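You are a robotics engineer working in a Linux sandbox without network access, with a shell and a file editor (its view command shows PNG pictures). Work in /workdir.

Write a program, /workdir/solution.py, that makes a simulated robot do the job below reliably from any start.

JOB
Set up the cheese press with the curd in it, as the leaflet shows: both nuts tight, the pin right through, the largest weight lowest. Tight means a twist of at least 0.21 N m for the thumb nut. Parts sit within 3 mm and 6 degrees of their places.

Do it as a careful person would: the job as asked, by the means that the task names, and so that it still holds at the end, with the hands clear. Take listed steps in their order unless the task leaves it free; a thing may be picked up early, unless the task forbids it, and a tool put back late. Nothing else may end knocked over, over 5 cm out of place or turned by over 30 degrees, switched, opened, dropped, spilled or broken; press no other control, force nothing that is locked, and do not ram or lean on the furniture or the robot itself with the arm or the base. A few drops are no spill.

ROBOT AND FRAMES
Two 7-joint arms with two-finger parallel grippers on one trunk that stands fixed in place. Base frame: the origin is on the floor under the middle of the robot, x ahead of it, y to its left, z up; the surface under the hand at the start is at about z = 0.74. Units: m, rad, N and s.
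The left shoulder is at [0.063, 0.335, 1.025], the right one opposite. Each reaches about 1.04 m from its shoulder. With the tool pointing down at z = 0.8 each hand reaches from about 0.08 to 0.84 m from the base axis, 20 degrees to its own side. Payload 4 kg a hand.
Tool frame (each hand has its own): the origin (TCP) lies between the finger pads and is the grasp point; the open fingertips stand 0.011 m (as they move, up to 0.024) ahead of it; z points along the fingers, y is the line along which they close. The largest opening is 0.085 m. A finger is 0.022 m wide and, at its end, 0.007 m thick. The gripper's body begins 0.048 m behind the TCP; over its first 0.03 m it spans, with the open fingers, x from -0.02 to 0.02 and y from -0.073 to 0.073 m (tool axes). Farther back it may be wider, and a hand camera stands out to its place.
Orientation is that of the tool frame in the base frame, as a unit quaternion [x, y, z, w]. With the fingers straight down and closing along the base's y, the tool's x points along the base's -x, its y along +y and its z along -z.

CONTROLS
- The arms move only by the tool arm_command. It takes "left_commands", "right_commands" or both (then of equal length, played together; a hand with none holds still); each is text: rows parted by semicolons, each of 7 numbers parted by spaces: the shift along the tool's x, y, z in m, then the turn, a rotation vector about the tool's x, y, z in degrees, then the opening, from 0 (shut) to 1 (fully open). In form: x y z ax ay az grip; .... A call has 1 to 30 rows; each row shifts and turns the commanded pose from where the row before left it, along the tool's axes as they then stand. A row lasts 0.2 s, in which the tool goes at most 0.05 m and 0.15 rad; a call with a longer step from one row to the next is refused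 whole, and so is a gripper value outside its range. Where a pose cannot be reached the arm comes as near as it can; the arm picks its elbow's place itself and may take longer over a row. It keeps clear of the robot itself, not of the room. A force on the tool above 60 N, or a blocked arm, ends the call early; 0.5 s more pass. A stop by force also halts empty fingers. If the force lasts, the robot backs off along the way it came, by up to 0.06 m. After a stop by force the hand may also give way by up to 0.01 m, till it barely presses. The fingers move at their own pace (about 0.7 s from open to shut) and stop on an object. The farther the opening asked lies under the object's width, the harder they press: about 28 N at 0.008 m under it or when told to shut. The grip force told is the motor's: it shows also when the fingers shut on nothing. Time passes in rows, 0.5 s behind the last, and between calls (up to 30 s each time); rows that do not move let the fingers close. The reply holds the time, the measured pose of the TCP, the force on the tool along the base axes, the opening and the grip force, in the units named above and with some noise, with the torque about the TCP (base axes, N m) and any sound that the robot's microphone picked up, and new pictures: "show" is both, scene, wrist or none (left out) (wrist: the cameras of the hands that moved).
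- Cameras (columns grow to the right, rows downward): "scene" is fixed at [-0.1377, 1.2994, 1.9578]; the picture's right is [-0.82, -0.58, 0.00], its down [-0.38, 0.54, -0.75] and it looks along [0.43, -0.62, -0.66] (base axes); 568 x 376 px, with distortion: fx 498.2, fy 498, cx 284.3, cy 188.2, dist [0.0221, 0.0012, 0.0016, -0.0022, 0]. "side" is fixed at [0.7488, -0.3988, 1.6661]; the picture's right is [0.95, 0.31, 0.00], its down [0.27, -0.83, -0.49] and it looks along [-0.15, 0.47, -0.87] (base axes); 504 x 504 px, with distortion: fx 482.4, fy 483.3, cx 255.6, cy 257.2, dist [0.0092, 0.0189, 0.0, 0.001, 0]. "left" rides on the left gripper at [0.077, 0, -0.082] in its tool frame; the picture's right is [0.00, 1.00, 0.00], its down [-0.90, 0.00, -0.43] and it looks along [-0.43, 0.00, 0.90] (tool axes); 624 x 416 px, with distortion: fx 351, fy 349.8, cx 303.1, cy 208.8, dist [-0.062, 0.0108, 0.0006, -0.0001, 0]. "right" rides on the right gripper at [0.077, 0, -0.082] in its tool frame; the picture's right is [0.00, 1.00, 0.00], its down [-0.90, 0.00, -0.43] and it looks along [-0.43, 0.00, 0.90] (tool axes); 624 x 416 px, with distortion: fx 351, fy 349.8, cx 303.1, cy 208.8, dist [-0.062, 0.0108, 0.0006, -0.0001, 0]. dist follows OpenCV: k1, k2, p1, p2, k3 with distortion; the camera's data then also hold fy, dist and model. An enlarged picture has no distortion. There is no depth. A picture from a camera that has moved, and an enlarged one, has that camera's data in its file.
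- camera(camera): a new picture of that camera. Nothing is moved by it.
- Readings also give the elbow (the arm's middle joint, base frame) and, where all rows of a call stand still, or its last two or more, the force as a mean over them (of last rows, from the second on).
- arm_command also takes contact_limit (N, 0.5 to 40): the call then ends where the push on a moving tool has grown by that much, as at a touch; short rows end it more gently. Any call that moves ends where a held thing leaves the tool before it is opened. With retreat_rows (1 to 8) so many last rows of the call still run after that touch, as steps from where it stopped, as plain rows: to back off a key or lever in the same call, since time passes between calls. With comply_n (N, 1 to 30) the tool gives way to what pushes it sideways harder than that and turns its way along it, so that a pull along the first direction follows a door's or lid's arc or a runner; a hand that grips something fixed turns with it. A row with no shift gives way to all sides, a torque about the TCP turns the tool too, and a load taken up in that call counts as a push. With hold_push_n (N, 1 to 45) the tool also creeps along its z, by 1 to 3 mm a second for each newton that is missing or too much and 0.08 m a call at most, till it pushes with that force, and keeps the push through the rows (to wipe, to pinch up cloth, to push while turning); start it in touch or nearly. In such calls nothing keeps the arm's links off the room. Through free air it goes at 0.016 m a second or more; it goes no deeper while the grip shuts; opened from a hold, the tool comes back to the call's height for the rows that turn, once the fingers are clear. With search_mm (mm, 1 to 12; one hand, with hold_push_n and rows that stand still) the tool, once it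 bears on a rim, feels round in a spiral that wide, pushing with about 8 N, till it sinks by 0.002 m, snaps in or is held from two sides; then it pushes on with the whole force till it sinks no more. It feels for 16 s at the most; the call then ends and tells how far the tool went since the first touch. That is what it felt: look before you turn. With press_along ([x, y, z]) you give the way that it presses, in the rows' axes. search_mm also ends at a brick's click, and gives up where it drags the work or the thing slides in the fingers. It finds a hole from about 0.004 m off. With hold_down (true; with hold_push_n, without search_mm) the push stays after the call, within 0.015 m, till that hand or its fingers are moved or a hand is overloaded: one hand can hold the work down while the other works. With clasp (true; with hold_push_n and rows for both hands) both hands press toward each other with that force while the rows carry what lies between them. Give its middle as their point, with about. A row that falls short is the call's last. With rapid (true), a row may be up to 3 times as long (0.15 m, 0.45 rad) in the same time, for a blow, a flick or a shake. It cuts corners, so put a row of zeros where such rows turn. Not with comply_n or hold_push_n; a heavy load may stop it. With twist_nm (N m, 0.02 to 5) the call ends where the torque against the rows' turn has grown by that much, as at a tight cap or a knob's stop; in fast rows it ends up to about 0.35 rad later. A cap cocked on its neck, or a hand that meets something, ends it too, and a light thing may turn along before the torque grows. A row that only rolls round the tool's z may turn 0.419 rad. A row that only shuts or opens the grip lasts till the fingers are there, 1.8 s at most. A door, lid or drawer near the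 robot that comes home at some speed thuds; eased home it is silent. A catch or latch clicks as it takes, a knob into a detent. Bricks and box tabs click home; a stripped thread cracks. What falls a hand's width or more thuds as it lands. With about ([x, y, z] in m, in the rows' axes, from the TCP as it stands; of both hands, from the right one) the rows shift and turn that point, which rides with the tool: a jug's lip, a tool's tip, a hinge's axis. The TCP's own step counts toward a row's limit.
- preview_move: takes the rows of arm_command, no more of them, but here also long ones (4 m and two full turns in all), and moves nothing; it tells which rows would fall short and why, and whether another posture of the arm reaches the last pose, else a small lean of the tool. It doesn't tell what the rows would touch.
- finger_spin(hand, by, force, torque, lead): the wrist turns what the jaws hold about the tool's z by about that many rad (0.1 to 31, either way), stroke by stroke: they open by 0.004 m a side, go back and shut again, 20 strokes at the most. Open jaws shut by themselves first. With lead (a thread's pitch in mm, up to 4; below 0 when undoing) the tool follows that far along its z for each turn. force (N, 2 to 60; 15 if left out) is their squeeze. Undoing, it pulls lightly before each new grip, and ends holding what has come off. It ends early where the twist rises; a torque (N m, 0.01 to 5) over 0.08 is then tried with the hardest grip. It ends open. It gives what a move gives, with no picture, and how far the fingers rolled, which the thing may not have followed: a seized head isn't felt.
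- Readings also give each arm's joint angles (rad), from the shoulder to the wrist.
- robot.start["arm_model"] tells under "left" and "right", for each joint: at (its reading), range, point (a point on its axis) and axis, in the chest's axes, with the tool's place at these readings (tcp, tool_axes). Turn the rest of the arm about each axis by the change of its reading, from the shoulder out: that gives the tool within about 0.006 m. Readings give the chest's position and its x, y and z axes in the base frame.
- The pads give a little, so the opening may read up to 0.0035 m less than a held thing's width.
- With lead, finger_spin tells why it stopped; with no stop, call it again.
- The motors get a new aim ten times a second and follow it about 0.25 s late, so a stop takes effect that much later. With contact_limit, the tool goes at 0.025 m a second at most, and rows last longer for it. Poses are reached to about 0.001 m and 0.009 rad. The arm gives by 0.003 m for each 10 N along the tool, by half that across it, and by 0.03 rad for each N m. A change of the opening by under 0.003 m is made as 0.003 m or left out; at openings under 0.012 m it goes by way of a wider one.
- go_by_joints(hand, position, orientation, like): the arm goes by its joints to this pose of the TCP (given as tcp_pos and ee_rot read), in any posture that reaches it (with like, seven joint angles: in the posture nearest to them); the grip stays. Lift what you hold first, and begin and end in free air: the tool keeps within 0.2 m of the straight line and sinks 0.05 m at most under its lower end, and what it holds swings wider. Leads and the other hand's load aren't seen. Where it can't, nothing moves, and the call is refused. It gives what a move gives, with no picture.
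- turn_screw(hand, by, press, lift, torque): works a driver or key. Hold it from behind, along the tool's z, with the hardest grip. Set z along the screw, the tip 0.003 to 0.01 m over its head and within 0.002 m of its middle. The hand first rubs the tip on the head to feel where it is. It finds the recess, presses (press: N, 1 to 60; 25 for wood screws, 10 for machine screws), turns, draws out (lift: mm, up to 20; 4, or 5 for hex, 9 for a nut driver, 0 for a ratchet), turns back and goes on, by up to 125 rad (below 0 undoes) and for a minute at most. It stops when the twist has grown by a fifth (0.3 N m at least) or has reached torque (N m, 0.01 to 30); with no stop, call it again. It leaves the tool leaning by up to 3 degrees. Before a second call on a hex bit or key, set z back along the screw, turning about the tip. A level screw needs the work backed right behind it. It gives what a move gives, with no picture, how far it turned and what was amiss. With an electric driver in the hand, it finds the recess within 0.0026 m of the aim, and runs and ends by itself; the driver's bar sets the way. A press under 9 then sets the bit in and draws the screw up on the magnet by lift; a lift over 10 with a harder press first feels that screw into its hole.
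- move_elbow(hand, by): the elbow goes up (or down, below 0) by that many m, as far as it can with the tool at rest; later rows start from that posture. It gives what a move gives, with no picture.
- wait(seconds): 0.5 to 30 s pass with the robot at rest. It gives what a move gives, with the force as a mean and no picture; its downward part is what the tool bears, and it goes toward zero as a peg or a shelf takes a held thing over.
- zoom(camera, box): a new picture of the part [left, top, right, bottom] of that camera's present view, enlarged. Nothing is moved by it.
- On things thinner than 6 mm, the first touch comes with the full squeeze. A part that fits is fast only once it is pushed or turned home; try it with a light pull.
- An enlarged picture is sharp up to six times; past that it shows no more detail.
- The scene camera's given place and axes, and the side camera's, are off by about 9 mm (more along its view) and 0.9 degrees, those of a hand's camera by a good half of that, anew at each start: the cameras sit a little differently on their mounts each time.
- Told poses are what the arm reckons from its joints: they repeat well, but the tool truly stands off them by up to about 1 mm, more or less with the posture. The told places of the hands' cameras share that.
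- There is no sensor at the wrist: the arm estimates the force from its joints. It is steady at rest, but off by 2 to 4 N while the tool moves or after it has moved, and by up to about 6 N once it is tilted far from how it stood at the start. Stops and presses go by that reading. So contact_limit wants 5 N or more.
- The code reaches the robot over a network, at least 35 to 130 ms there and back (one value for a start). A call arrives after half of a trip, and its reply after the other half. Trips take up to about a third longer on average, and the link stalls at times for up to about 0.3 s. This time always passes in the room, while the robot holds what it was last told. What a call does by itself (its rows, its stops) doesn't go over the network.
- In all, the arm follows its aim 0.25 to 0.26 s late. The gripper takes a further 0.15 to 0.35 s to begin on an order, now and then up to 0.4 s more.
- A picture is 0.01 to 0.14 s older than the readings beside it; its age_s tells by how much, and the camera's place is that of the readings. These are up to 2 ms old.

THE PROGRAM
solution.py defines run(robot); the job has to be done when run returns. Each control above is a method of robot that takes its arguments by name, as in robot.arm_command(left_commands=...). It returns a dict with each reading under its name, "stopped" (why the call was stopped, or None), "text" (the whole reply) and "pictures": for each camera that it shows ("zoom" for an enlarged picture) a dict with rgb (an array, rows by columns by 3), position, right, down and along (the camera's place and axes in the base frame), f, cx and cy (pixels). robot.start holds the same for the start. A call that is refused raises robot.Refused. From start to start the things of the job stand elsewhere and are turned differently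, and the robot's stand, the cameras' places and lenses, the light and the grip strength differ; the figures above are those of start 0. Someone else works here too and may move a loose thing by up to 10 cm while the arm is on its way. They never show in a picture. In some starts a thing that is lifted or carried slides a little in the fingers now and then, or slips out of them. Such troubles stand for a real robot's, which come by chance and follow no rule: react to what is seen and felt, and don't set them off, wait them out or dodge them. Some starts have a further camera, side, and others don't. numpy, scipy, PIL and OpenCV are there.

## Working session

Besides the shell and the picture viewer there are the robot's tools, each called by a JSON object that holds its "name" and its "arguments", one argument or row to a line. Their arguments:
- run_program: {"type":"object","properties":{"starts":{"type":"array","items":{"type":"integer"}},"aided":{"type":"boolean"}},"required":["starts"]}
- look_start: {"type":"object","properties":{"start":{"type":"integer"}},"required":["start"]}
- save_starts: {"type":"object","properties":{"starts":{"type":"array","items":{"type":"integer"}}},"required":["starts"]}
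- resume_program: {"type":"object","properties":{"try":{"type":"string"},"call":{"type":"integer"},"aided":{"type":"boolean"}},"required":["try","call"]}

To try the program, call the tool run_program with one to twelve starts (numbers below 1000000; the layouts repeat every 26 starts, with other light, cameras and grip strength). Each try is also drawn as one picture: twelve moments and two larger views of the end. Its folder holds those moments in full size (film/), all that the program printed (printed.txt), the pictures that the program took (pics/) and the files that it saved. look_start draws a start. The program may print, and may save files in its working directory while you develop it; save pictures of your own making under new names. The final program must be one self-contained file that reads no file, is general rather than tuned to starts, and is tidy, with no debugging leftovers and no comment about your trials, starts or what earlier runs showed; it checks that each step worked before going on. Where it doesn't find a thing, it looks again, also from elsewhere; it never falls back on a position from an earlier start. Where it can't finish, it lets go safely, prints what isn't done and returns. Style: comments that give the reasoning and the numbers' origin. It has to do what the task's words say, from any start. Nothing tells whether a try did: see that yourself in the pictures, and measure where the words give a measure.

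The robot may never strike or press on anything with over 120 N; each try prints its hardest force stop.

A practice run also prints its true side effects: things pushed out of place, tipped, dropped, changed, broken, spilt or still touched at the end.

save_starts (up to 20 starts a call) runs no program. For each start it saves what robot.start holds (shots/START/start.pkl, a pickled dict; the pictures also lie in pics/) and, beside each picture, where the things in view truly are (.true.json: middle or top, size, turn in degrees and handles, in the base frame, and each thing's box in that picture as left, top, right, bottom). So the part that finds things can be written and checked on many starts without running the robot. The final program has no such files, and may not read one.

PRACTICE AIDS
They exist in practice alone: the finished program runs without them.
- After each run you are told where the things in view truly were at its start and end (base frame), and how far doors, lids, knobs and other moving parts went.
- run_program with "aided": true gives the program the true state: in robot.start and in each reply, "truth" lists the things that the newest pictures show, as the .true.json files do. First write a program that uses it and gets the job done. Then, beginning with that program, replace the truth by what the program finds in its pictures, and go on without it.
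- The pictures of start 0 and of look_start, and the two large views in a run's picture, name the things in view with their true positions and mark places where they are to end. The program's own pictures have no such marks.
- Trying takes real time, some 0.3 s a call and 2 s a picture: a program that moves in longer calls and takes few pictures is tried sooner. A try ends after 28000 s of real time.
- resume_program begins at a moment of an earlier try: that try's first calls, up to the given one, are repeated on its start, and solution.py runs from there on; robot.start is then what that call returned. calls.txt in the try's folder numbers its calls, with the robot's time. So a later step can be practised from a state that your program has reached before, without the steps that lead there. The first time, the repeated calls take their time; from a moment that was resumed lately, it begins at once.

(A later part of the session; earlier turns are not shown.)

```bash
cd /workdir; cat src/10_geometry.py src/20_parts.py
```

```text
# ---------------------------------------------------------------- frames

MM = 0.001
DEG = math.pi / 180
X, Y, Z = np.eye(3)


def unit(v):
    v = np.asarray(v, float)
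    return v / np.linalg.norm(v, axis=-1, keepdims=True)


def frame(origin=(0, 0, 0), turn=None):
    """4 x 4 pose from an origin and a rotation matrix."""
    pose = np.eye(4)
    pose[:3, 3] = origin
    if turn is not None:
        pose[:3, :3] = turn
    return pose


def spin(vector):
    """Rotation matrix of a rotation vector."""
    return cv2.Rodrigues(np.asarray(vector, float))[0]


def turn_of(matrix):
    """Rotation vector of a rotation matrix."""
    return Rotation.from_matrix(matrix[:3, :3]).as_rotvec()


def level(origin, yaw=0.0):
    """Pose of an upright thing."""
    return frame(origin, spin(Z * yaw))


def yaw_of(pose):
    return math.atan2(pose[1, 0], pose[0, 0])


def tilt_of(pose):
    return math.acos(min(1.0, max(-1.0, pose[2, 2])))


def wrap(angle, period=2 * math.pi):
    return (angle + period / 2) % period - period / 2


def inverse(pose):
    return frame(-pose[:3, :3].T @ pose[:3, 3], pose[:3, :3].T)


def apply(pose, points):
    return np.asarray(points) @ pose[:3, :3].T + pose[:3, 3]


def shifted(pose, by):
    return frame(pose[:3, 3] + by, pose[:3, :3])


def turned(pose, vector, pivot):
    turn = spin(vector)
    return frame(pivot + turn @ (pose[:3, 3] - pivot), turn @ pose[:3, :3])


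def gap(a, b):
    """Distance between the origins of two poses."""
    return float(np.linalg.norm(a[:3, 3] - b[:3, 3]))


# ---------------------------------------------------------------- shapes

class Shape:
    """A part as boxes and rods, for hiding and clearance, and as the edges that show in a picture.

    It is built in millimetres and answers in metres.
    """

    def __init__(self, step=1.5, squash=1.0):
        self.step, self.scale = step, np.array([1, squash, 1])  # a soft part looks narrower between the pads
        self.boxes, self.rods, self.sides = [], [], []
        self.points, self.tangents = np.zeros((0, 3)), np.zeros((0, 3))

    def _add(self, points, tangents):
        self.points = np.vstack([self.points, points * MM])
        self.tangents = np.vstack([self.tangents, np.broadcast_to(tangents, points.shape)])
        return self

    def _shares(self, length, least):
        count = max(least, round(length / self.step + 0.013))
        return (np.arange(count)[:, None] + 0.5) / count

    def line(self, *corners):
        corners = np.array(corners, float)
        for a, b in zip(corners, corners[1:]):
            self._add(a + self._shares(np.linalg.norm(b - a), 2) * (b - a), unit(b - a))
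        return self

    def ring(self, centre, radius, axis=2):
        u, v = np.eye(3)[(axis + 1) % 3], np.eye(3)[(axis + 2) % 3]
        angle = 2 * math.pi * self._shares(2 * math.pi * radius, 24)
        cos, sin = np.cos(angle), np.sin(angle)
        return self._add(np.array(centre, float) + radius * (cos * u + sin * v), cos * v - sin * u)

    def box(self, xs, ys, zs, edges=True):
        spans = np.sort(np.array([xs, ys, zs], float))
        self.boxes.append((spans.mean(1) * MM, np.diff(spans)[:, 0] / 2 * MM))
        if edges:
            for axis in range(3):
                for u, v in itertools.product(spans[(axis + 1) % 3], spans[(axis + 2) % 3]):
                    self.line(*(np.roll([end, u, v], axis) for end in spans[axis]))
        return self

    def rod(self, span, radius, at=(0, 0), axis=2, bore=0.0, bevel=(0, 0), edges=True):
        """A cylinder or tube along an axis. A bevel of None leaves that end's rim out of the edges."""
        def on_axis(along):
            return np.roll([along, at[0], at[1]], axis).astype(float)

        self.rods.append((on_axis(np.mean(span)) * MM, axis, (span[1] - span[0]) / 2 * MM, radius * MM, bore * MM))
        if edges:
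            low, high = span[0] + (bevel[0] or 0), span[1] - (bevel[1] or 0)
            for end, shoulder, cut in zip(span, (low, high), bevel):
                if cut is not None:
                    self.ring(on_axis(shoulder), radius, axis)
                if cut:
                    self.ring(on_axis(end), radius - cut, axis)
            spine = on_axis(low) + self._shares(high - low, 2) * (on_axis(high) - on_axis(low))
            self.sides.append((spine * MM, np.eye(3)[axis], radius * MM))
        return self

    def wires(self):
        """Points along the edges of all solids, for telling how near they come to another shape."""
        wire = Shape(4)
        for centre, half in self.boxes:
            spans = np.c_[centre - half, centre + half] / MM
            wire.box(*spans)._add(np.array(list(itertools.product(*spans))), X)
        for centre, axis, half, radius, _ in self.rods:
            for along in np.linspace(-half, half, 2 + int(half / (5 * MM))):
                wire.ring((centre + along * np.eye(3)[axis]) / MM, radius / MM, axis)
        return wire.points

    def middle(self):
        return (self.wires.max(0) + self.wires.min(0)) / 2

    def half(self):
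        return self.wires.max(0) - self.middle

    def edges(self, eye):
        """Points and tangents of all edges, with the rods' outlines as seen from eye (own frame)."""
        points, tangents = [self.points], [self.tangents]
        for spine, axis, radius in self.sides:
            out = eye / self.scale - spine[0]
            out -= axis * (out @ axis)
            far = max(np.linalg.norm(out), radius * 1.001)
            cos = radius / far
            for sign in (-1, 1):
                offset = radius * (cos * out + sign * math.sqrt(1 - cos * cos) * np.cross(axis, out)) / far
                points.append(spine + offset)
                tangents.append(np.broadcast_to(axis, spine.shape))
        return np.vstack(points) * self.scale, np.vstack(tangents) * self.scale

    def hides(self, eye, points, shrink):
        """Which of the points lie behind the solids, shrunk so that their own surface stays visible."""
        eye, rays = eye / self.scale, (points - eye) / self.scale
        rays = np.where(np.abs(rays) < 1e-9, 1e-9, rays)
        hidden = np.zeros(len(points), bool)
        for centre, half in self.boxes:
            half = np.maximum(half - shrink, 1e-5)
            a, b = (centre - half - eye) / rays, (centre + half - eye) / rays
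            hidden |= np.maximum(np.minimum(a, b).max(1), 0) < np.minimum(np.maximum(a, b).min(1), 1)
        for centre, axis, half, radius, bore in self.rods:
            start, across = eye - centre, [k for k in range(3) if k != axis]
            half = max(half - shrink, 1e-5)
            a, b = (-half - start[axis]) / rays[:, axis], (half - start[axis]) / rays[:, axis]
            speed = (rays[:, across] ** 2).sum(1)
            middle = -(rays[:, across] @ start[across]) / speed
            miss = start[across] @ start[across] - middle ** 2 * speed
            chord = np.sqrt(np.maximum((radius - shrink) ** 2 - miss, 0) / speed)
            enter = np.maximum(np.maximum(np.minimum(a, b), middle - chord), 0)
            leave = np.minimum(np.minimum(np.maximum(a, b), middle + chord), 1)
            hit = enter < leave
            if bore:
                chord = np.sqrt(np.maximum((bore + shrink) ** 2 - miss, 0) / speed)
                hit &= (enter < middle - chord) | (leave > middle + chord)
            hidden |= hit
        return hidden

    def distance(self, points):
        """Signed distance of points (own frame) from the solids."""
        def outside(excess):
            return np.linalg.norm(np.maximum(excess, 0), axis=1) + np.minimum(excess.max(1), 0)

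        best = np.full(len(points), np.inf)
        for centre, half in self.boxes:
            best = np.minimum(best, outside(np.abs(points - centre) - half))
        for centre, axis, half, radius, bore in self.rods:
            local = points - centre
            out = np.linalg.norm(np.delete(local, axis, 1), axis=1)
            radial = np.maximum(out - radius, bore - out) if bore else out - radius
            best = np.minimum(best, outside(np.c_[radial, np.abs(local[:, axis]) - half]))
        return best


def clearance(shape, pose, others, enough):
    """How near a shape comes to other things, pairs of shape and pose; no more than enough is told."""
    least = enough
    for other, place in others:
        relative = inverse(place) @ pose
        apart = np.abs(apply(relative, shape.middle) - other.middle) - np.abs(relative[:3, :3]) @ shape.half - other.half
        if apart.max() < enough:
            for a, b, into in ((shape, other, relative), (other, shape, inverse(relative))):
                points = apply(into, a.wires)
                points = points[(np.abs(points - b.middle) < b.half + enough).all(1)]
                if len(points):
                    least = min(least, b.distance(points).min())
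    return least
# ---------------------------------------------------------------- parts

# All sizes are in millimetres, measured on close pictures of the parts. Each part's frame has z up
# from its underside as it stands in the finished press.

TABLE = 0.74


def base_shape():
    """Origin under the recess; the long end, over which the weights hang, is +x."""
    shape = Shape(2).box((-140, 180), (-60, 60), (0, 20)).ring((0, 0, 20), 49.5).ring((0, 0, 18.5), 48)
    for x in (-64, 64):
        shape.rod((20, 115), 9, at=(x, 0)).rod((115, 145), 4, at=(x, 0), bevel=(None, 0.5))
    return shape


def rail_shape():
    """Origin under the plunger's hole; the fork is at -x."""
    end, back, front, slot, floor = -137, -129.2, -105.3, 6.75, 40.2
    shape = Shape().box((end, 82), (-16, 16), (0, 14), edges=False)
    shape.box((end, front), (-16, 16), (0, floor), edges=False).box((end, back), (-16, 16), (0, 65), edges=False)
    for side in (-1, 1):
        y, inner = side * 16, side * slot
        shape.box((end, front), (inner, y), (0, 65), edges=False)
        shape.line((end, y, 0), (82, y, 0), (82, y, 14), (front, y, 14), (front, y, 65), (end, y, 65), (end, y, 0))
        shape.line((front, y, 65), (front, inner, 65), (back, inner, 65), (back, 0, 65))
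        shape.line((front, inner, 65), (front, inner, floor), (front, 0, floor))
        shape.ring((side * 64, 0, 14), 5.77).ring((-117.3, y, 53), 4.76, axis=1)
    for x, z in ((end, 0), (end, 65), (82, 0), (82, 14), (front, 14)):
        shape.line((x, -16, z), (x, 16, z))
    return shape.ring((0, 0, 14), 7.8)


def arm_shape():
    """Origin under the eye; it tapers toward the pan with its peg at +x."""
    shape = Shape().box((-11.5, 13), (-6, 6), (0, 24), edges=False).box((13, 267.5), (-6, 6), (0, 12), edges=False)
    for share in (0.125, 0.375, 0.625, 0.875):
        shape.box((13, 13 + 223 * share), (-6, 6), (0, 24 - 12 * share), edges=False)
    for y in (-6, 6):
        shape.line((250, y, 0), (-11.5, y, 0), (-11.5, y, 24), (13, y, 24), (236, y, 12), (250, y, 12))
        shape.ring((0, y, 12), 4.77, axis=1)
    for x, z in ((-11.5, 0), (-11.5, 24), (13, 24)):
        shape.line((x, -6, z), (x, 6, z))
    return shape.rod((0, 12), 18, at=(267.5, 0)).rod((12, 58), 4, at=(267.5, 0), bevel=(None, 1.5))


def polygon(sides, radius, phase=0.0):
    angles = (np.arange(sides + 1) + phase) * 2 * math.pi / sides
    return list(zip(radius * np.cos(angles), radius * np.sin(angles)))


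def pin_shape():
    """Origin where the shaft leaves the eight-sided head; the shaft points along z."""
    shape = Shape(0.8).rod((0, 38), 3, bevel=(None, None)).rod((-18, 0), 7.5, edges=False).ring((0, 0, 42), 1.5)
    corners = polygon(8, 7.5 / math.cos(math.pi / 8), 0.5)
    for z in (-18, 0):
        shape.line(*[(x, y, z) for x, y in corners])
    for x, y in corners[:-1]:
        shape.line((x, y, -18), (x, y, 0))
    return shape


def nut_shape():
    """A twelve-sided head on a collar; its corners stand only 0.5 mm over its flats, so it is drawn round."""
    shape = Shape(0.8).rod((4.8, 14), 13.7, bore=4.4, bevel=(0, 0.8)).rod((0, 4.8), 8, bore=4.4, edges=False)
    return shape.ring((0, 0, 14), 4.9)


def curd_shape(width=56):
    return Shape(1, width / 56).rod((0, 42), 28, bevel=(3, 3))


def weight_shape(radius):
    return Shape(1).rod((0, 12), radius, bore=4.75, bevel=(1.2, 1.2)).ring((0, 0, 12), 6.25).ring((0, 0, 10.5), 4.75)


def card_shape():
    """The leaflet, an A3 sheet on a board; origin at its lower edge, x up the sheet."""
    shape = Shape(4).box((0, 297), (-210, 210), (-10, 0), edges=False)
    return shape.line((297, -210, 0), (0, -210, 0), (0, 210, 0), (297, 210, 0))


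def holder_shape():
    """A wooden stand with a socket and a cradle for the pin. It is not needed, but is in the way."""
    shape = Shape().box((-50, -10), (-12, 28), (0, 26)).ring((-30, 8, 26), 7).box((-10, 50), (-12, 28), (0, 8))
    shape.box((10, 40), (6, 28), (8, 17)).box((19, 31), (-28, -12), (0, 12.5))
    return shape.box((17, 21), (6, 28), (17, 22)).box((29, 33), (6, 28), (17, 22))


SHAPES = {
    "leaflet": card_shape(),
    "holder": holder_shape(),
    "saucer": Shape(2).rod((0, 5), 45, edges=False).rod((5, 14), 55, bore=40, bevel=(None, 0)),
    "base": base_shape(),
    "dish": (Shape(1).rod((0, 18), 47, bore=44.4).ring((0, 0, 18), 44.4)
             .rod((4, 9), 29.3, bevel=(0, 2.2)).rod((0, 4), 44.4, edges=False)),
    "mould": Shape(1).rod((0, 58), 33.5, bore=30).ring((0, 0, 58), 31).ring((0, 0, 57), 30),
    "curd": curd_shape(),
    "follower": Shape(1).rod((0, 12), 29, bevel=(None, 0)).rod((12, 28), 13, bevel=(0, 1)),
    "rail": rail_shape(),
    "first nut": nut_shape(),
    "second nut": nut_shape(),
    "plunger": Shape(1).rod((0, 48), 6, bevel=(None, None)).rod((48, 62), 12, bevel=(0, 1)),
    "arm": arm_shape(),
    "pin": pin_shape(),
    "large weight": weight_shape(27),
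    "middle weight": weight_shape(22.5),
    "small weight": weight_shape(18.5),
}
ROUND = set(SHAPES) - {"leaflet", "holder", "base", "rail", "arm"}  # their turn about their own z does not matter


class Part:
    """Where a part belongs and how it is held. Lengths are given in millimetres and kept in metres.

    on, seat  the thing that locates it, and its origin's place in that thing's frame
    depth     how far it slides along its way in from the first possible touch to its seat
    marks     the points of that thing which have to be seen for aiming
    width     its size between the pads, which close along its y
    spots     where it may be pinched, the best first
    dip       how far below a spot the fingertips may reach
    lean      how far the tool may lean about the closing line, in degrees
    play      the room between it and each open pad
    early     how far short of its seat the fingers let go
    sides     where the hand's camera may be: 1 is the part's -x side and -1 the other
    """

    def __init__(self, on, seat, depth, marks, width, spots, dip, lean=45, play=8, early=0, sides=(1,),
                 turn=None, way=-Z, down=-Z):
        self.on, self.seat = on, frame(np.array(seat) * MM, turn)
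        self.leans = [angle * DEG for angle in np.arange(-90, 91, 7.5) if abs(angle) <= lean]
        self.depth, self.width, self.dip, self.early = depth * MM, width * MM, dip * MM, early * MM
        self.marks, self.spots = np.array(marks) * MM, np.array(spots) * MM
        self.opening = min(width + 2 * play, 85) * MM
        self.sides, self.way, self.down = sides, way, down  # the directions are in its own frame


def circle(radius, z, x=0):
    return [(x + u, v, z) for u, v in polygon(8, radius)[:-1]]


def nut(x):
    return Part("base", (x, 0, 129), 16, circle(4, 145, x), 27.4, [(0, 0, 9.4)], 7, lean=35, play=6, early=6)


def weight(radius, below):
    return Part("arm", (267.5, 0, 12 + below), 46 - below, circle(4, 58, 267.5), 2 * radius, [(0, 0, 6)], 3.7)


# In the leaflet's order.
PARTS = {
    # The dish is wider than the jaws open, so it is taken by its wall.
    "dish": Part("base", (0, 0, 15), 5, circle(49.5, 20), 4, [(0, 45, 14)], 6, lean=20, play=5, sides=(1, -1)),
    "mould": Part("dish", (0, 0, 4), 5, circle(29.3, 9), 67, [(0, 0, 43), (0, 0, 51)], 8, play=7),
    "curd": Part("mould", (0, 0, 5), 53, circle(31, 58), 56, [(0, 0, 34)], 6, lean=25, early=27),
    "follower": Part("mould", (0, 0, 47), 11, circle(31, 58), 26, [(0, 0, 20)], 6),
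    # The fork puts the rail's centre of mass near x = -56, and it would block a camera on its side.
    "rail": Part("base", (0, 0, 115), 30, circle(4, 145, -64) + circle(4, 145, 64), 32,
                 [(-48, 0, 7), (-32, 0, 7), (-64, 0, 7)], 4.7, sides=(-1,)),
    "first nut": nut(-64),
    "second nut": nut(64),
    "plunger": Part("rail", (0, 0, -21), 35, circle(7.8, 14), 24, [(0, 0, 55)], 11, lean=55),
    "arm": Part("rail", (-117.3, 0, 41), 24, [(x, y, 65) for x in (-129, -106) for y in (-7, 7)], 12,
                [(66, 0, 10), (80, 0, 10)], 7.5),
    # The pin goes in from the side with the label. The pads stay behind the face of its head.
    "pin": Part("rail", (-117.3, -16, 53), 42, [(x, y, 65) for x in (-137, -106) for y in (-16, 16)], 15,
                [(0, 0, -13.5), (0, 0, -18)], 5.3, play=6, sides=(1, -1), turn=np.c_[-Z, -X, Y], way=Z, down=X),
    "large weight": weight(27, 0),
    "middle weight": weight(22.5, 12),
    "small weight": weight(18.5, 24),
}
```

```bash
cd /workdir; cat src/30_vision.py
```

```text
# ---------------------------------------------------------------- pictures

def in_sight(eye, points, things, margin):
    """Which points are not hidden from an eye by things that are thickened by a margin."""
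    seen = np.ones(len(points), bool)
    rays = unit(points - eye)
    for shape, pose in things:
        toward = apply(pose, shape.middle) - eye
        near = seen & (np.linalg.norm(np.cross(rays, toward), axis=1) < np.linalg.norm(shape.half) + 3 * MM)
        if near.any():
            back = inverse(pose)
            seen[near] = ~shape.hides(apply(back, eye), apply(back, points[near]), -margin)
    return seen


class View:
    """One picture, freed of distortion, with the pose of its camera and the edges found in it."""

    BINS = 8  # directions into which edges are sorted for a search

    def __init__(self, picture, pose):
        self.pose, self.back, self.eye = pose, inverse(pose), pose[:3, 3]
        self.f = float(picture["f"])
        self.centre = np.array([picture["cx"], picture["cy"]], float) - PIXEL_CENTRE
        rgb = np.ascontiguousarray(picture["rgb"])
        if picture.get("dist") is not None:
            def matrix(fy):
                return np.array([[self.f, 0, self.centre[0]], [0, fy, self.centre[1]], [0, 0, 1]])

            rgb = cv2.undistort(rgb, matrix(picture.get("fy", self.f)), np.array(picture["dist"], float),
                                None, matrix(self.f))
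        self.rgb = rgb
        self.size = np.array(rgb.shape[1::-1])
        self.screens = []  # (shape, pose) of things that hide a part of the picture

    def project(self, points):
        local = apply(self.back, points)
        return self.centre + self.f * local[..., :2] / np.maximum(local[..., 2:], 1e-3)

    def onto(self, pixels, height):
        """Where the rays of these pixels meet a level plane."""
        rays = np.c_[(pixels - self.centre) / self.f, np.ones(len(pixels))] @ self.pose[:3, :3].T
        return self.eye + rays * (height - self.eye[2]) / np.minimum(rays[:, 2:], -1e-3)

    def inside(self, pixels, border=3):
        return ((pixels >= border) & (pixels <= self.size - 1 - border)).all(-1)

    def shows(self, points, others=(), margin=0.3 * MM):
        """Which points are in the picture and not behind the hand or one of the other things."""
        return self.inside(self.project(points)) & in_sight(self.eye, points, [*self.screens, *others], margin)

    def edgels(self):
        """Places (to a fraction of a pixel), normal angles and strengths of the colour edges."""
        smooth = cv2.GaussianBlur(self.rgb.astype(np.float32), (0, 0), 0.9)
        gx, gy = (cv2.Scharr(smooth, -1, *order, scale=1 / 32) for order in ((1, 0), (0, 1)))
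        xx, yy, xy = (gx * gx).sum(2), (gy * gy).sum(2), (gx * gy).sum(2)
        strength = np.sqrt((xx + yy + np.hypot(xx - yy, 2 * xy)) / 2)
        angle = np.arctan2(2 * xy, xx - yy) / 2
        nx, ny = np.cos(angle), np.sin(angle)
        u, v = np.meshgrid(*(np.arange(n, dtype=np.float32) for n in self.size))
        ahead, behind = (cv2.remap(strength, u + k * nx, v + k * ny, cv2.INTER_LINEAR) for k in (1, -1))
        # The median strength is that of grain and noise; a real edge stands well above it.
        ridge = (strength > max(2.5, 3.5 * np.median(strength))) & (strength >= ahead) & (strength > behind)
        a, b, s = ahead[ridge], behind[ridge], strength[ridge]
        offset = (a - b) / (2 * (2 * s - a - b))
        return np.c_[u[ridge] + offset * nx[ridge], v[ridge] + offset * ny[ridge]], angle[ridge], s

    @staticmethod
    def key(pixels, angles):
        """Search key in which 10 degrees between two edges count like 1.4 pixels."""
        return np.c_[pixels, 4 * np.cos(2 * angles), 4 * np.sin(2 * angles)]

    def tree(self):
        return cKDTree(self.key(*self.edgels[:2]))

    def distances(self):
        """For each direction, every pixel's distance from the nearest edge that runs that way."""
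        places, angles, _ = self.edgels
        cells = np.clip(np.rint(places).astype(int), 0, self.size - 1)
        maps = []
        for k in range(self.BINS):
            empty = np.ones(self.rgb.shape[:2], np.uint8)
            chosen = cells[np.abs(wrap(angles - k * math.pi / self.BINS, math.pi)) < math.pi / self.BINS]
            empty[chosen[:, 1], chosen[:, 0]] = 0
            maps.append(np.pad(cv2.distanceTransform(empty, cv2.DIST_L2, 5)[1:-1, 1:-1], 1, constant_values=99))
        return np.array(maps)


def outline(view, shape, pose, others=()):
    """The shape's visible edge points, their pixels and the angles of their normals in the picture."""
    eye = apply(inverse(pose), view.eye)
    points, tangents = shape.edges(eye)
    keep = ~shape.hides(eye, points, 0.35 * MM)
    points, tangents = apply(pose, points[keep]), tangents[keep] @ pose[:3, :3].T
    keep = view.shows(points, others)
    points, tangents = points[keep], tangents[keep]
    pixels = view.project(points)
    along = view.project(points + 1e-4 * tangents) - pixels
    return points, pixels, np.arctan2(along[:, 0], -along[:, 1])


class Freedom:
    """The ways in which a pose may differ from a guess: shifts along and turns about given axes."""

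    def __init__(self, shifts, turns=(), pivot=(0, 0, 0)):
        """shifts and turns are vectors as long as the largest difference expected; pivot is in the part."""
        self.shifts = np.array([*shifts, *(0 * X for _ in turns)], float)
        self.turns = np.array([*(0 * X for _ in shifts), *turns], float)
        self.pivot = np.array(pivot, float)

    def moved(self, pose, amounts):
        return shifted(turned(pose, amounts @ self.turns, apply(pose, self.pivot)), amounts @ self.shifts)

    def flow(self, view, pose, points):
        """How each point's pixel moves with each freedom: points x 2 x freedoms."""
        arms = points - apply(pose, self.pivot)
        steps = self.shifts + np.cross(self.turns, arms[:, None])
        return (view.project(points[:, None] + 1e-3 * steps) - view.project(points)[:, None]).transpose(0, 2, 1) * 1e3


def search(sights, pose, freedom, others=(), keep=3):
    """Try a grid over the whole freedom and return the few poses that lie best on the pictures' edges."""
    data = []
    for view, shape in sights:
        points, pixels, angles = outline(view, shape, pose, others)
        pick = np.unique(np.linspace(0, len(points) - 1, min(len(points), 260 // len(sights))).astype(int))
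        if len(pick):
            bins = np.rint(angles[pick] * View.BINS / math.pi).astype(int) % View.BINS
            data.append((view, pixels[pick], bins, freedom.flow(view, pose, points[pick])))
    if not data:
        return []
    reach = np.sqrt(np.mean(np.concatenate([(flow ** 2).sum(1) for *_, flow in data]), 0))

    def scores(amounts, tolerance):
        total = np.zeros(len(amounts))
        for view, pixels, bins, flow in data:
            u, v = (np.clip(np.rint(pixels[:, k] + amounts @ flow[:, k].T), 0, view.size[k] - 1).astype(np.int32)
                    for k in (0, 1))
            total += np.maximum(1 - view.distances[bins, v, u] / tolerance, 0).sum(1)
        return total

    def grid(axes):
        return np.stack(np.meshgrid(*axes, indexing="ij"), -1).reshape(-1, len(axes))

    step = 1.5
    while np.prod(2 * np.ceil(reach / step) + 1) > 12000:
        step *= 1.15
    amounts = grid([np.linspace(-1, 1, 2 * int(math.ceil(r / step)) + 1) for r in reach])
    score = scores(amounts, 1.5 + step)
    found = []
    for _ in range(4 * keep):
        best, size = amounts[np.argmax(score)], step
        score[(np.abs((amounts - best) * reach) < 1.6 * step).all(1)] = -1
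        while size > 0.8:
            size /= 1.6
            near = best + grid([[0, -1, 1]] * len(reach)) * size / np.maximum(reach, size)
            best = near[np.argmax(scores(near, 1.5 + size))]
        found.append(best)
    found = np.array(found)
    return [freedom.moved(pose, best) for best in found[np.argsort(-scores(found, 2.0))[:keep]]]


def matches(view, pixels, angles):
    """Offsets along the normals to the nearest edges that run the same way, and the distances to them."""
    far, index = view.tree.query(view.key(pixels, angles))
    normals = np.c_[np.cos(angles), np.sin(angles)]
    return ((view.edgels[0][index] - pixels) * normals).sum(1), far, normals


Fit = collections.namedtuple("Fit", "pose support seen")


def refine(sights, pose, freedom, others=(), tolerances=(4, 3, 2, 1.5, 1.2, 1.2)):
    """Pull the outline onto the nearest edges. The support is the share of it that then lies on one."""
    total = np.zeros(len(freedom.shifts))
    support, seen = 0.0, 0
    for tolerance in tolerances:
        # A weak pull toward the guess keeps in place what the pictures leave open.
        normal, right = np.eye(len(total)) * 0.5, -0.5 * total
        support, seen = 0.0, 0
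        for view, shape in sights:
            points, pixels, angles = outline(view, shape, pose, others)
            if not len(points) or not len(view.edgels[0]):
                continue
            offsets, far, normals = matches(view, pixels, angles)
            # The shapes are true to about a third of a millimetre, which in a close picture is several pixels.
            slack = max(1.0, 0.33 * MM * view.f / np.linalg.norm(points[0] - view.eye))
            reach = max(tolerance, 1.2 * slack)
            weights = (far < reach + 2) / (1 + (2 * offsets / reach) ** 2) ** 2
            slopes = np.einsum("nk,nkf->nf", normals, freedom.flow(view, pose, points))
            normal += slopes.T @ (slopes * weights[:, None])
            right += slopes.T @ (offsets * weights)
            support += np.sum((far < slack + 2) * np.clip(1.5 - np.abs(offsets) / slack, 0, 1))
            seen += len(points)
        amounts = np.linalg.solve(normal, right)
        total += amounts
        pose = freedom.moved(pose, amounts)
    return Fit(pose, support / max(seen, 1), seen)


def locate(sights, pose, freedom, others=(), keep=3):
    """The pose within the freedom that the pictures support best; sights are pairs of view and shape."""
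    fits = [refine(sights, start, freedom, others) for start in search(sights, pose, freedom, others, keep)]
    return max(fits, key=lambda fit: fit.support * math.sqrt(fit.seen), default=Fit(pose, 0.0, 0))


def unexplained(view, known):
    """The strong edges of a picture that do not lie on the hand or on known things. Grain is weaker."""
    pixels, angles, strengths = view.edgels
    pixels, angles = pixels[strengths > 9], angles[strengths > 9]
    keep = view.shows(view.onto(pixels, TABLE), known, 2.5 * MM)
    return pixels[keep], angles[keep]


def red_spot(views):
    """Where on the table the pin's head is. Nothing else has more red in it than green and blue together."""
    places = []
    for view in views:
        red, green, blue = cv2.split(cv2.GaussianBlur(view.rgb.astype(np.float32), (0, 0), 1.2))
        _, _, stats, centres = cv2.connectedComponentsWithStats((red > 1.05 * (green + blue + 20)).astype(np.uint8))
        places += [(size, view.onto(centre[None], TABLE + 12 * MM)[0]) for size, centre in zip(stats[1:, 4], centres[1:])]
    # The leaflet shows it too, but smaller and in a different place from each eye.
    return max((place for size, place in places if size > 15), default=None,
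               key=lambda place: sum(size for size, other in places if np.linalg.norm(other - place) < 0.02))


def votes(edges, shape, rest, area, any_turn, count):
    """Poses within an area of the table for which most edges vote; edges holds view, pixels and angles.

    rest is the thing's pose as it lies anywhere. Every piece of edge in a picture is taken in turn
    for every level edge of the shape, which gives the thing's turn and place.
    """
    cell, turns = 3 * MM, 1 if any_turn else 120
    rest = shifted(rest, -apply(rest, shape.middle) * [1, 1, 0])
    eye = apply(inverse(rest), Z * (TABLE + 0.44))
    points, tangents = shape.edges(eye)
    keep = ~shape.hides(eye, points, 0.35 * MM) & (np.abs(tangents @ rest[2, :3]) < 0.5)
    points, tangents = apply(rest, points[keep]), tangents[keep] @ rest[:3, :3].T
    if any_turn:  # one point stands for each ring
        rings = np.rint(np.c_[np.hypot(points[:, 0], points[:, 1]), points[:, 2]] / (0.5 * MM))
        pick = np.unique(rings, axis=0, return_index=True)[1]
    else:
        pick = np.linspace(0, len(points) - 1, 80).astype(int)
    low = np.array(area[0])
    size = (turns, *np.ceil((area[1] - low) / cell).astype(int))
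    ballots = []
    for view, pixels, angles in edges:
        ahead = pixels + np.c_[-np.sin(angles), np.cos(angles)]
        for point, tangent in zip(points[pick], tangents[pick]):
            places = view.onto(pixels, point[2])
            along = view.onto(ahead, point[2]) - places
            yaws = np.arctan2(along[:, 1], along[:, 0]) - math.atan2(tangent[1], tangent[0])
            for yaw in (yaws, yaws + math.pi):
                arm = np.exp(1j * yaw) * complex(*point[:2])
                cells = np.c_[np.rint(yaw * turns / (2 * math.pi)) % turns,
                              (places[:, :2] - np.c_[arm.real, arm.imag] - low) // cell].astype(int)
                ballots.append(np.ravel_multi_index(cells[((cells >= 0) & (cells < size)).all(1)].T, size))
    tally = np.bincount(np.concatenate(ballots), minlength=np.prod(size)).reshape(size).astype(np.float32)
    tally = ndimage.gaussian_filter(tally, (0.6, 0.7, 0.7), mode=("wrap", "constant", "constant"), truncate=2)
    best, best_turn = tally.max(0), tally.argmax(0)
    peaks = np.argwhere((best == ndimage.maximum_filter(best, 7)) & (best > 0))
    peaks = peaks[np.argsort(-best[tuple(peaks.T)])[:count]]
    return [level([*(low + (peak + 0.5) * cell), 0], best_turn[tuple(peak)] * 2 * math.pi / turns) @ rest
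            for peak in peaks]
```

```bash
cd /workdir; cat src/40_hand.py src/50_plan.py
```

```text
# ---------------------------------------------------------------- hands

OPEN = 85 * MM
UPPER_ARM, FOREARM, WRIST = 0.421, 0.314, 0.31  # from the arm model; WRIST is from the wrist's centre to the TCP
LONGEST_STRETCH = 0.724  # shoulder to wrist; 11 mm short of the straight arm
LARGEST_BEND = 112 * DEG  # the wrist bends 117 degrees
LARGEST_ROLL = 160 * DEG  # the last joint turns 175 degrees either way

Posture = collections.namedtuple("Posture", "stretch heading lean elbow bend roll")


class Trouble(Exception):
    """A step did not go as it should."""


def fingertip(width):
    """How far the fingertips stand ahead of the TCP: the pads swing on links of 57 mm."""
    return math.sqrt((57.15 * MM) ** 2 - (width / 2 - 4.9 * MM) ** 2) - 32.5 * MM


@functools.lru_cache(maxsize=None)
def hand_shape(opening, margin, whole=True):
    """The hand in its tool frame at an opening in mm, or only what stands before its own camera.

    The margin thickens all but the pads, whose place is known best.
    """
    shape = Shape(5)
    half, tip = opening / 2, fingertip(opening * MM) / MM

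    def block(xs, ys, zs):
        shape.box(*((min(span) - margin, max(span) + margin) for span in (xs, ys, zs)))

    # The linkage widens from just behind the pad to its knuckle.
    heel, knuckle = np.array([half + 32, tip - 40]), np.array([63 + opening / 7.5, -58 - opening / 4])
    for side in (-1, 1):
        shape.box((-11, 11), (side * half, side * (half + 7.5)), (tip - 38, tip))
        shape.box((-8, 8), (side * (half + 7), side * (half + 13.5)), (tip - 38, tip - 5))
        block((-14, 14), (side * (half + margin), side * (half + 22)), (tip - 50, tip - 34))
        for k in range(3):
            z = (heel + (knuckle - heel) * k / 3)[1]
            y = max((heel + (knuckle - heel) * (k + 1) / 3)[0], heel[0])
            block((-19, 19), (side * (half * (2 - k) / 3 + margin), side * y), (-100, z))
    block((-30, 30), (-42, 42), (-100, -48))  # palm
    if whole:
        block((-38, 38), (-38, 38), (-200, -100))  # wrist
        block((-54, -30), (-20, 20), (-122, -83))  # plug
        block((38, 99), (-16, 16), (-124, -80))  # camera on its stalk
        block((34, 77), (-48, 48), (-171, -137))  # bar on the wrist
    return shape


def pad_edges():
    """The edges of the open pads that the hand's own camera sees sharply (mm, tool frame)."""
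    shape = Shape(0.5)
    for side in (-1, 1):
        def at(x, y, z):
            return x, side * (42.55 + y), 10 + z

        shape.box((-11, 11), (side * 42.55, side * 49.55), (-27, 7), edges=False)
        for y in (0.98, 6.05):
            shape.line(at(12.1, y, -36), at(12.1, y, -5))
        shape.line(at(12.1, 1.5, -37.8), at(12.1, 7, -37.8)).line(at(9.5, 1.5, -0.66), at(9.5, 7, -0.66))
        shape.line(at(-11, 0, -35), at(-11, 0, -5)).line(at(-7, -0.13, 0), at(7, -0.13, 0))
    return shape


def pointing(along, heading):
    """Orientation of a tool along a direction: leaned there from straight down with its x at a heading."""
    axis = np.cross(-Z, along)
    lean = spin(axis * math.atan2(np.linalg.norm(axis), -along[2]) / max(np.linalg.norm(axis), 1e-9))
    return lean @ spin(Z * heading) @ np.diag([1.0, -1.0, -1.0])


def camera_pose(picture):
    u, _, vt = np.linalg.svd(np.c_[picture["right"], picture["down"], picture["along"]])
    return frame(picture["position"], u @ vt)


class Hand:
    """One arm with its gripper and its camera."""

    def __init__(self, robot, side):
        self.robot, self.side = robot, side
        self.note(robot.start)
        model = robot.start["arm_model"][side]
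        chest = frame(robot.start["chest position"], np.array(robot.start["chest axes"]).T)
        self.shoulder = apply(chest, [*model["point"][0][:2], model["point"][1][2]])
        self.heading_sign = np.sign(model["axis"][0][2])  # the arms are mirror images
        self.roll_sign = np.sign(np.dot(model["axis"][6], model["tool_axes"][2]))
        outward = np.sign(self.shoulder[1])
        self.home = frame(self.shoulder + (0.38, outward * 0.21, 0.03), pointing(-Z, outward * 0.4))  # out of the way
        self.lens = robot.start["pictures"][side]
        self.picture_size = np.array(self.lens["rgb"].shape[1::-1])
        self.told_mount = inverse(self.pose) @ camera_pose(self.lens)
        self.mount = self.told_mount
        self.opening = min(self.width, OPEN)  # what the fingers were last told
        self.load = None  # shape and pose in the tool frame of what they hold
        self.origin = None  # where they took it from

    def note(self, reply):
        def reading(name):
            return np.array(reply[f"{self.side}_{name}"], float)

        self.reply = reply
        self.pose = frame(reading("tcp_pos"), Rotation.from_quat(reading("ee_rot")).as_matrix())
        self.force, self.torque = reading("ft_force"), reading("wrist_torque")
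        self.width, self.squeeze = float(reading("gripper_width")), float(reading("grasp_force"))
        self.joints = reading("joint angles")

    # ------------------------------------------------------------ reach

    def posture(self, pose):
        """What a tool pose asks of this arm with its elbow up.

        heading is that of the wrist from the shoulder and lean that of the upper arm from the vertical.
        The roll is zero with the camera on the side away from the shoulder.
        """
        along = pose[:3, 2]
        reach = pose[:3, 3] - WRIST * along - self.shoulder
        stretch, heading = np.linalg.norm(reach), math.atan2(reach[1], reach[0])
        rise = math.asin(reach[2] / stretch)
        at_shoulder, at_wrist = (math.acos(np.clip((a * a + stretch ** 2 - b * b) / (2 * a * stretch), -1, 1))
                                 for a, b in ((UPPER_ARM, FOREARM), (FOREARM, UPPER_ARM)))
        forearm = spin(Z * heading) @ [math.cos(rise - at_wrist), 0, math.sin(rise - at_wrist)]
        return Posture(stretch, heading, math.pi / 2 - rise - at_shoulder, at_shoulder + at_wrist,
                       math.acos(forearm @ along), yaw_of(pointing(along, heading).T @ pose[:3, :3]))

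    def strain(self, pose):
        """What a pose costs this arm; infinite where it is out of reach.

        With the upper arm upright the first and third joints line up, and the shoulder may flip over.
        """
        stretch, _, lean, _, bend, roll = self.posture(pose)
        if not 0.27 < stretch < LONGEST_STRETCH or lean < 5 * DEG or bend > LARGEST_BEND or abs(roll) > LARGEST_ROLL:
            return math.inf
        excess = [(stretch - 0.69) / 0.02, (20 * DEG - lean) / (10 * DEG), (abs(roll) - 120 * DEG) / (30 * DEG)]
        return float(np.sum(np.maximum(excess, 0) ** 2))

    def between(self, start, goal):
        """The tool's pose at a share of the way; it swings round the side on which the last joint can follow."""
        change = goal[:3, :3] @ start[:3, :3].T
        swing = math.atan2(change[1, 0] - change[0, 1], change[0, 0] + change[1, 1])
        if abs(swing) > 20 * DEG:
            joint = self.roll_sign * self.joints[6]
            before, after = self.posture(start), self.posture(goal)
            roll = before.roll
            if gap(start, self.pose) < 0.3 and abs(roll) > 130 * DEG:
                roll = joint + wrap(roll - joint)
            expected = after.heading - before.heading - (after.roll - roll)
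            swing = expected + wrap(swing - expected)
        rest = turn_of(start[:3, :3].T @ spin(-Z * swing) @ goal[:3, :3])

        def at(share):
            return frame(start[:3, 3] + share * (goal[:3, 3] - start[:3, 3]),
                         spin(Z * swing * share) @ start[:3, :3] @ spin(rest * share))

        return at, abs(swing) + np.linalg.norm(rest)

    # ------------------------------------------------------------ moves

    def play(self, items, start=None, **options):
        """Send a row for each pose or opening; tell why the robot stopped, if it did.

        Rows are steps from the arm's last aim. Reckoned from where the tool truly is, they make up for
        what it fell short; reckoned from the last aim, given as start, they keep a push as it is.
        """
        rows, last = [], self.pose if start is None else start
        for item in items:
            pose, self.opening = (item, self.opening) if np.ndim(item) else (last, item)
            step, last = inverse(last) @ pose, pose
            rows.append(" ".join(f"{v:.6f}" for v in (*step[:3, 3], *turn_of(step) / DEG, self.opening / OPEN)))
        for first in range(0, len(rows), 30):
            self.note(self.robot.arm_command(**{f"{self.side}_commands": "; ".join(rows[first:first + 30])}, **options))
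            if self.reply["stopped"]:
                break
        return self.reply["stopped"]

    def move(self, *goals, step=0.04, **options):
        """Go through poses in rows of at most step; a last still row lets the lagging arm catch up."""
        poses = [self.pose]
        for goal in goals:
            at, angle = self.between(poses[-1], goal)
            count = math.ceil(max(gap(poses[-1], goal) / step, angle / 0.14, 1))
            poses += [at((k + 1) / count) for k in range(count)]
        return self.play(poses[1:] + poses[-1:], **options)

    def unwind(self, goal):
        """Go to a pose in free air by the joints, ending with the elbow up and the shoulder untwisted."""
        _, heading, lean, elbow, bend, roll = self.posture(goal)
        like = [self.heading_sign * heading, lean, 0, elbow, 0, bend, self.roll_sign * roll]
        self.note(self.robot.go_by_joints(hand=self.side, position=goal[:3, 3].tolist(), like=[float(v) for v in like],
                                          orientation=Rotation.from_matrix(goal[:3, :3]).as_quat().tolist()))

    def settle(self, goal, within=0.4 * MM, points=((0, 0, 0),)):
        """Friction leaves the joints up to a millimetre short; asking again for the rest makes that up.

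        What counts is how far some points of the tool frame stand off across the tool.
        """
        for _ in range(4):
            if np.linalg.norm((apply(inverse(goal) @ self.pose, points) - points)[:, :2], axis=1).max() < within:
                break
            self.move(goal)

    def grip(self, opening):
        """A row that only moves the fingers lasts until they are there."""
        self.play([min(max(opening, 0), OPEN)])

    # ------------------------------------------------------------ camera

    def fingers(self):
        return hand_shape(round(self.width / MM), 1, False)

    def view(self, picture):
        view = View(picture, self.pose @ self.mount)
        view.screens.append((self.fingers(), self.pose))
        return view

    def pixels(self, tool, points):
        """Where points would show in the plain picture from a tool pose, and their pixels per metre."""
        local = apply(inverse(tool @ self.mount), points)
        scale = self.lens["f"] / np.maximum(local[:, 2:], 0.02)
        return [self.lens["cx"], self.lens["cy"]] + local[:, :2] * scale, scale

    def picture(self):
        return self.view(self.robot.camera(camera=self.side)["pictures"][self.side])

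    def enlarged(self, box):
        return self.robot.zoom(camera=self.side, box=[int(v) for v in box])["pictures"]["zoom"]

    def look(self, points, margin):
        """A picture enlarged on these points and a margin round them."""
        pixels, scale = self.pixels(self.pose, points)
        size = self.picture_size
        low, high = np.clip([(pixels - margin * scale).min(0), (pixels + margin * scale).max(0)], 0, size)
        span = size * max(((high - low) / size).max(), 1 / 6)
        corner = np.clip((low + high - span) / 2, 0, size - span)
        return self.view(self.enlarged([*corner, *(corner + span)]))

    def calibrate(self):
        """The camera sits some millimetres off its told place; the open pads in its picture show how."""
        if self.width < OPEN - MM:
            self.grip(OPEN)
        size = np.tile(self.picture_size, 2)
        boxes = [(0.06, 0.615, 0.445, 1), (0.53, 0.615, 0.915, 1)]
        sights = [(View(self.enlarged(size * box), self.told_mount), pad_edges()) for box in boxes]
        fit = locate(sights, np.eye(4), Freedom(np.eye(3) * 14 * MM), keep=5)
        fit = refine(sights, fit.pose, Freedom(np.eye(3) * 2 * MM, np.eye(3) * 0.02), (), (8, 6, 4, 3, 2, 2, 1.5, 1, 1))
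        if fit.support < 0.6:
            raise Trouble(f"the {self.side} camera does not show its fingers")
        self.mount = inverse(fit.pose) @ self.told_mount
        return fit
# ---------------------------------------------------------------- choosing a grip

TABLE_TOP = (Shape().box((300, 1200), (-750, 750), (-30, 0), edges=False), level(Z * TABLE))
OVER_POSTS = TABLE + 0.17  # a carried part passes over the studs with its underside at this height

Grip = collections.namedtuple("Grip", "hand held take put cost")  # held is the part's pose in the tool frame


def pinch(part, spot, lean, side, downs):
    """The tool's pose in the part's frame, as deep as the fingertips may go.

    downs holds pairs of a direction in the part's frame and how far the fingertips may pass the spot that way.
    """
    along = spin(Y * lean) @ part.down
    across = np.cross(Y, along)
    # A leaning pad is moved sideways so that its lower corner, which reaches deepest, covers the spot.
    aside = -np.clip(across @ downs[-1][0] * 14 * MM, -6 * MM, 6 * MM) if part.down[2] else 0
    past = min(12 * MM, *((dip - aside * (across @ down) - 11 * MM * abs(across @ down)) / max(along @ down, 0.3)
                          for down, dip in downs))
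    origin = spot + (past - fingertip(part.width)) * along + aside * across
    return frame(origin, np.c_[side * across, side * Y, along])


def alike(name, pose):
    """Poses of a part that cannot be told from this one; for a lying round part, those with y level."""
    if name not in ROUND:
        return [pose]
    if abs(pose[2, 2]) > 0.9:
        return [pose @ level(0, turn) for turn in np.arange(24) * 15 * DEG]
    return [pose @ level(0, math.atan2(-pose[2, 1], -pose[2, 0]) + turn) for turn in (0, math.pi)]


def crowding(tool, opening, others):
    """What it costs to bring the open hand to a pose from above; infinite where it would touch something."""
    shape = hand_shape(round(opening / MM), 2)
    if clearance(shape, tool, others, 2 * MM) < 1.2 * MM:
        return math.inf
    # Lifted a little, the hand is clear of what lies under it and only its neighbours count.
    return 3 * (1 - clearance(shape, shifted(tool, 8 * MM * Z), others, 7 * MM) / (7 * MM)) ** 2


def best_grip(hands, name, start, goals, others, seated=True, limit=math.inf):
    """The hand and grip that take a part from where it lies to one of some poses at the least cost."""
    part, shape = PARTS[name], SHAPES[name]
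    starts = alike(name, start)
    floor = apply(start, shape.wires)[:, 2].min()
    options = []
    for (rank, spot), lean, side in itertools.product(enumerate(part.spots), part.leans, part.sides):
        # A lying part has its own down, which limits the fingertips as well.
        for group in [starts] if abs(start[2, 2]) > 0.9 else [[pose] for pose in starts]:
            downs = [(-group[0][2, :3], apply(group[0], spot)[2] - floor - 2.3 * MM), (part.down, part.dip)]
            tool = pinch(part, spot, lean, side, downs)
            for hand in hands:
                ends = [[(pose, *effort(hand, pose @ tool, rise(pose))) for pose in poses] for poses, rise in (
                    (group, lambda pose: 0.07 * Z), (goals, lambda pose: way_out(part, pose, seated)))]
                takes, puts = ([end for end in side if end[1] < math.inf] for side in ends)
                for (take, take_cost, take_roll), (put, put_cost, put_roll) in itertools.product(takes, puts):
                    cost = take_cost + put_cost + 0.4 * rank + 0.25 * (take_roll - put_roll) ** 2
                    options.append((cost, hand, tool, take, put))

    known = {}

    def crowded(pose, tool, back=0 * Z):
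        key = (id(pose), id(tool), back.any())
        if key not in known:
            known[key] = crowding(shifted(pose @ tool, back), part.opening, [*others, (shape, shifted(pose, back))])
        return known[key]

    best = Grip(None, None, None, None, limit)
    for cost, hand, tool, take, put in sorted(options, key=lambda option: option[0]):
        if cost >= best.cost:
            break
        cost += crowded(take, tool)
        if cost < best.cost:
            cost += crowded(put, tool, -put[:3, :3] @ part.way * part.early * seated)
        if cost < best.cost:
            best = Grip(hand, inverse(tool), take, put, cost)
    return best


def way_out(part, pose, seated):
    """The shift from a part's place to the farthest point of its way there."""
    if not seated:
        return 0.07 * Z
    back = -pose[:3, :3] @ part.way * (part.depth + 0.01)
    return back + Z * max(OVER_POSTS - pose[2, 3] - back[2], 0.015)


def effort(hand, tool, rise):
    """What a tool pose and the way to it cost an arm, and the roll that it asks."""
    if tool[2, 2] > -math.cos(56 * DEG):
        return math.inf, 0
    # With the camera on the upper side it looks down on the work and stays clear of the table.
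    lean = math.acos(min(1.0, -tool[2, 2])) * (1 if tool[2, 0] > -0.01 else 1.4)
    cost = (lean / (20 * DEG)) ** 2 + max(hand.strain(tool), hand.strain(shifted(tool, rise)))
    return cost, hand.posture(tool).roll
```

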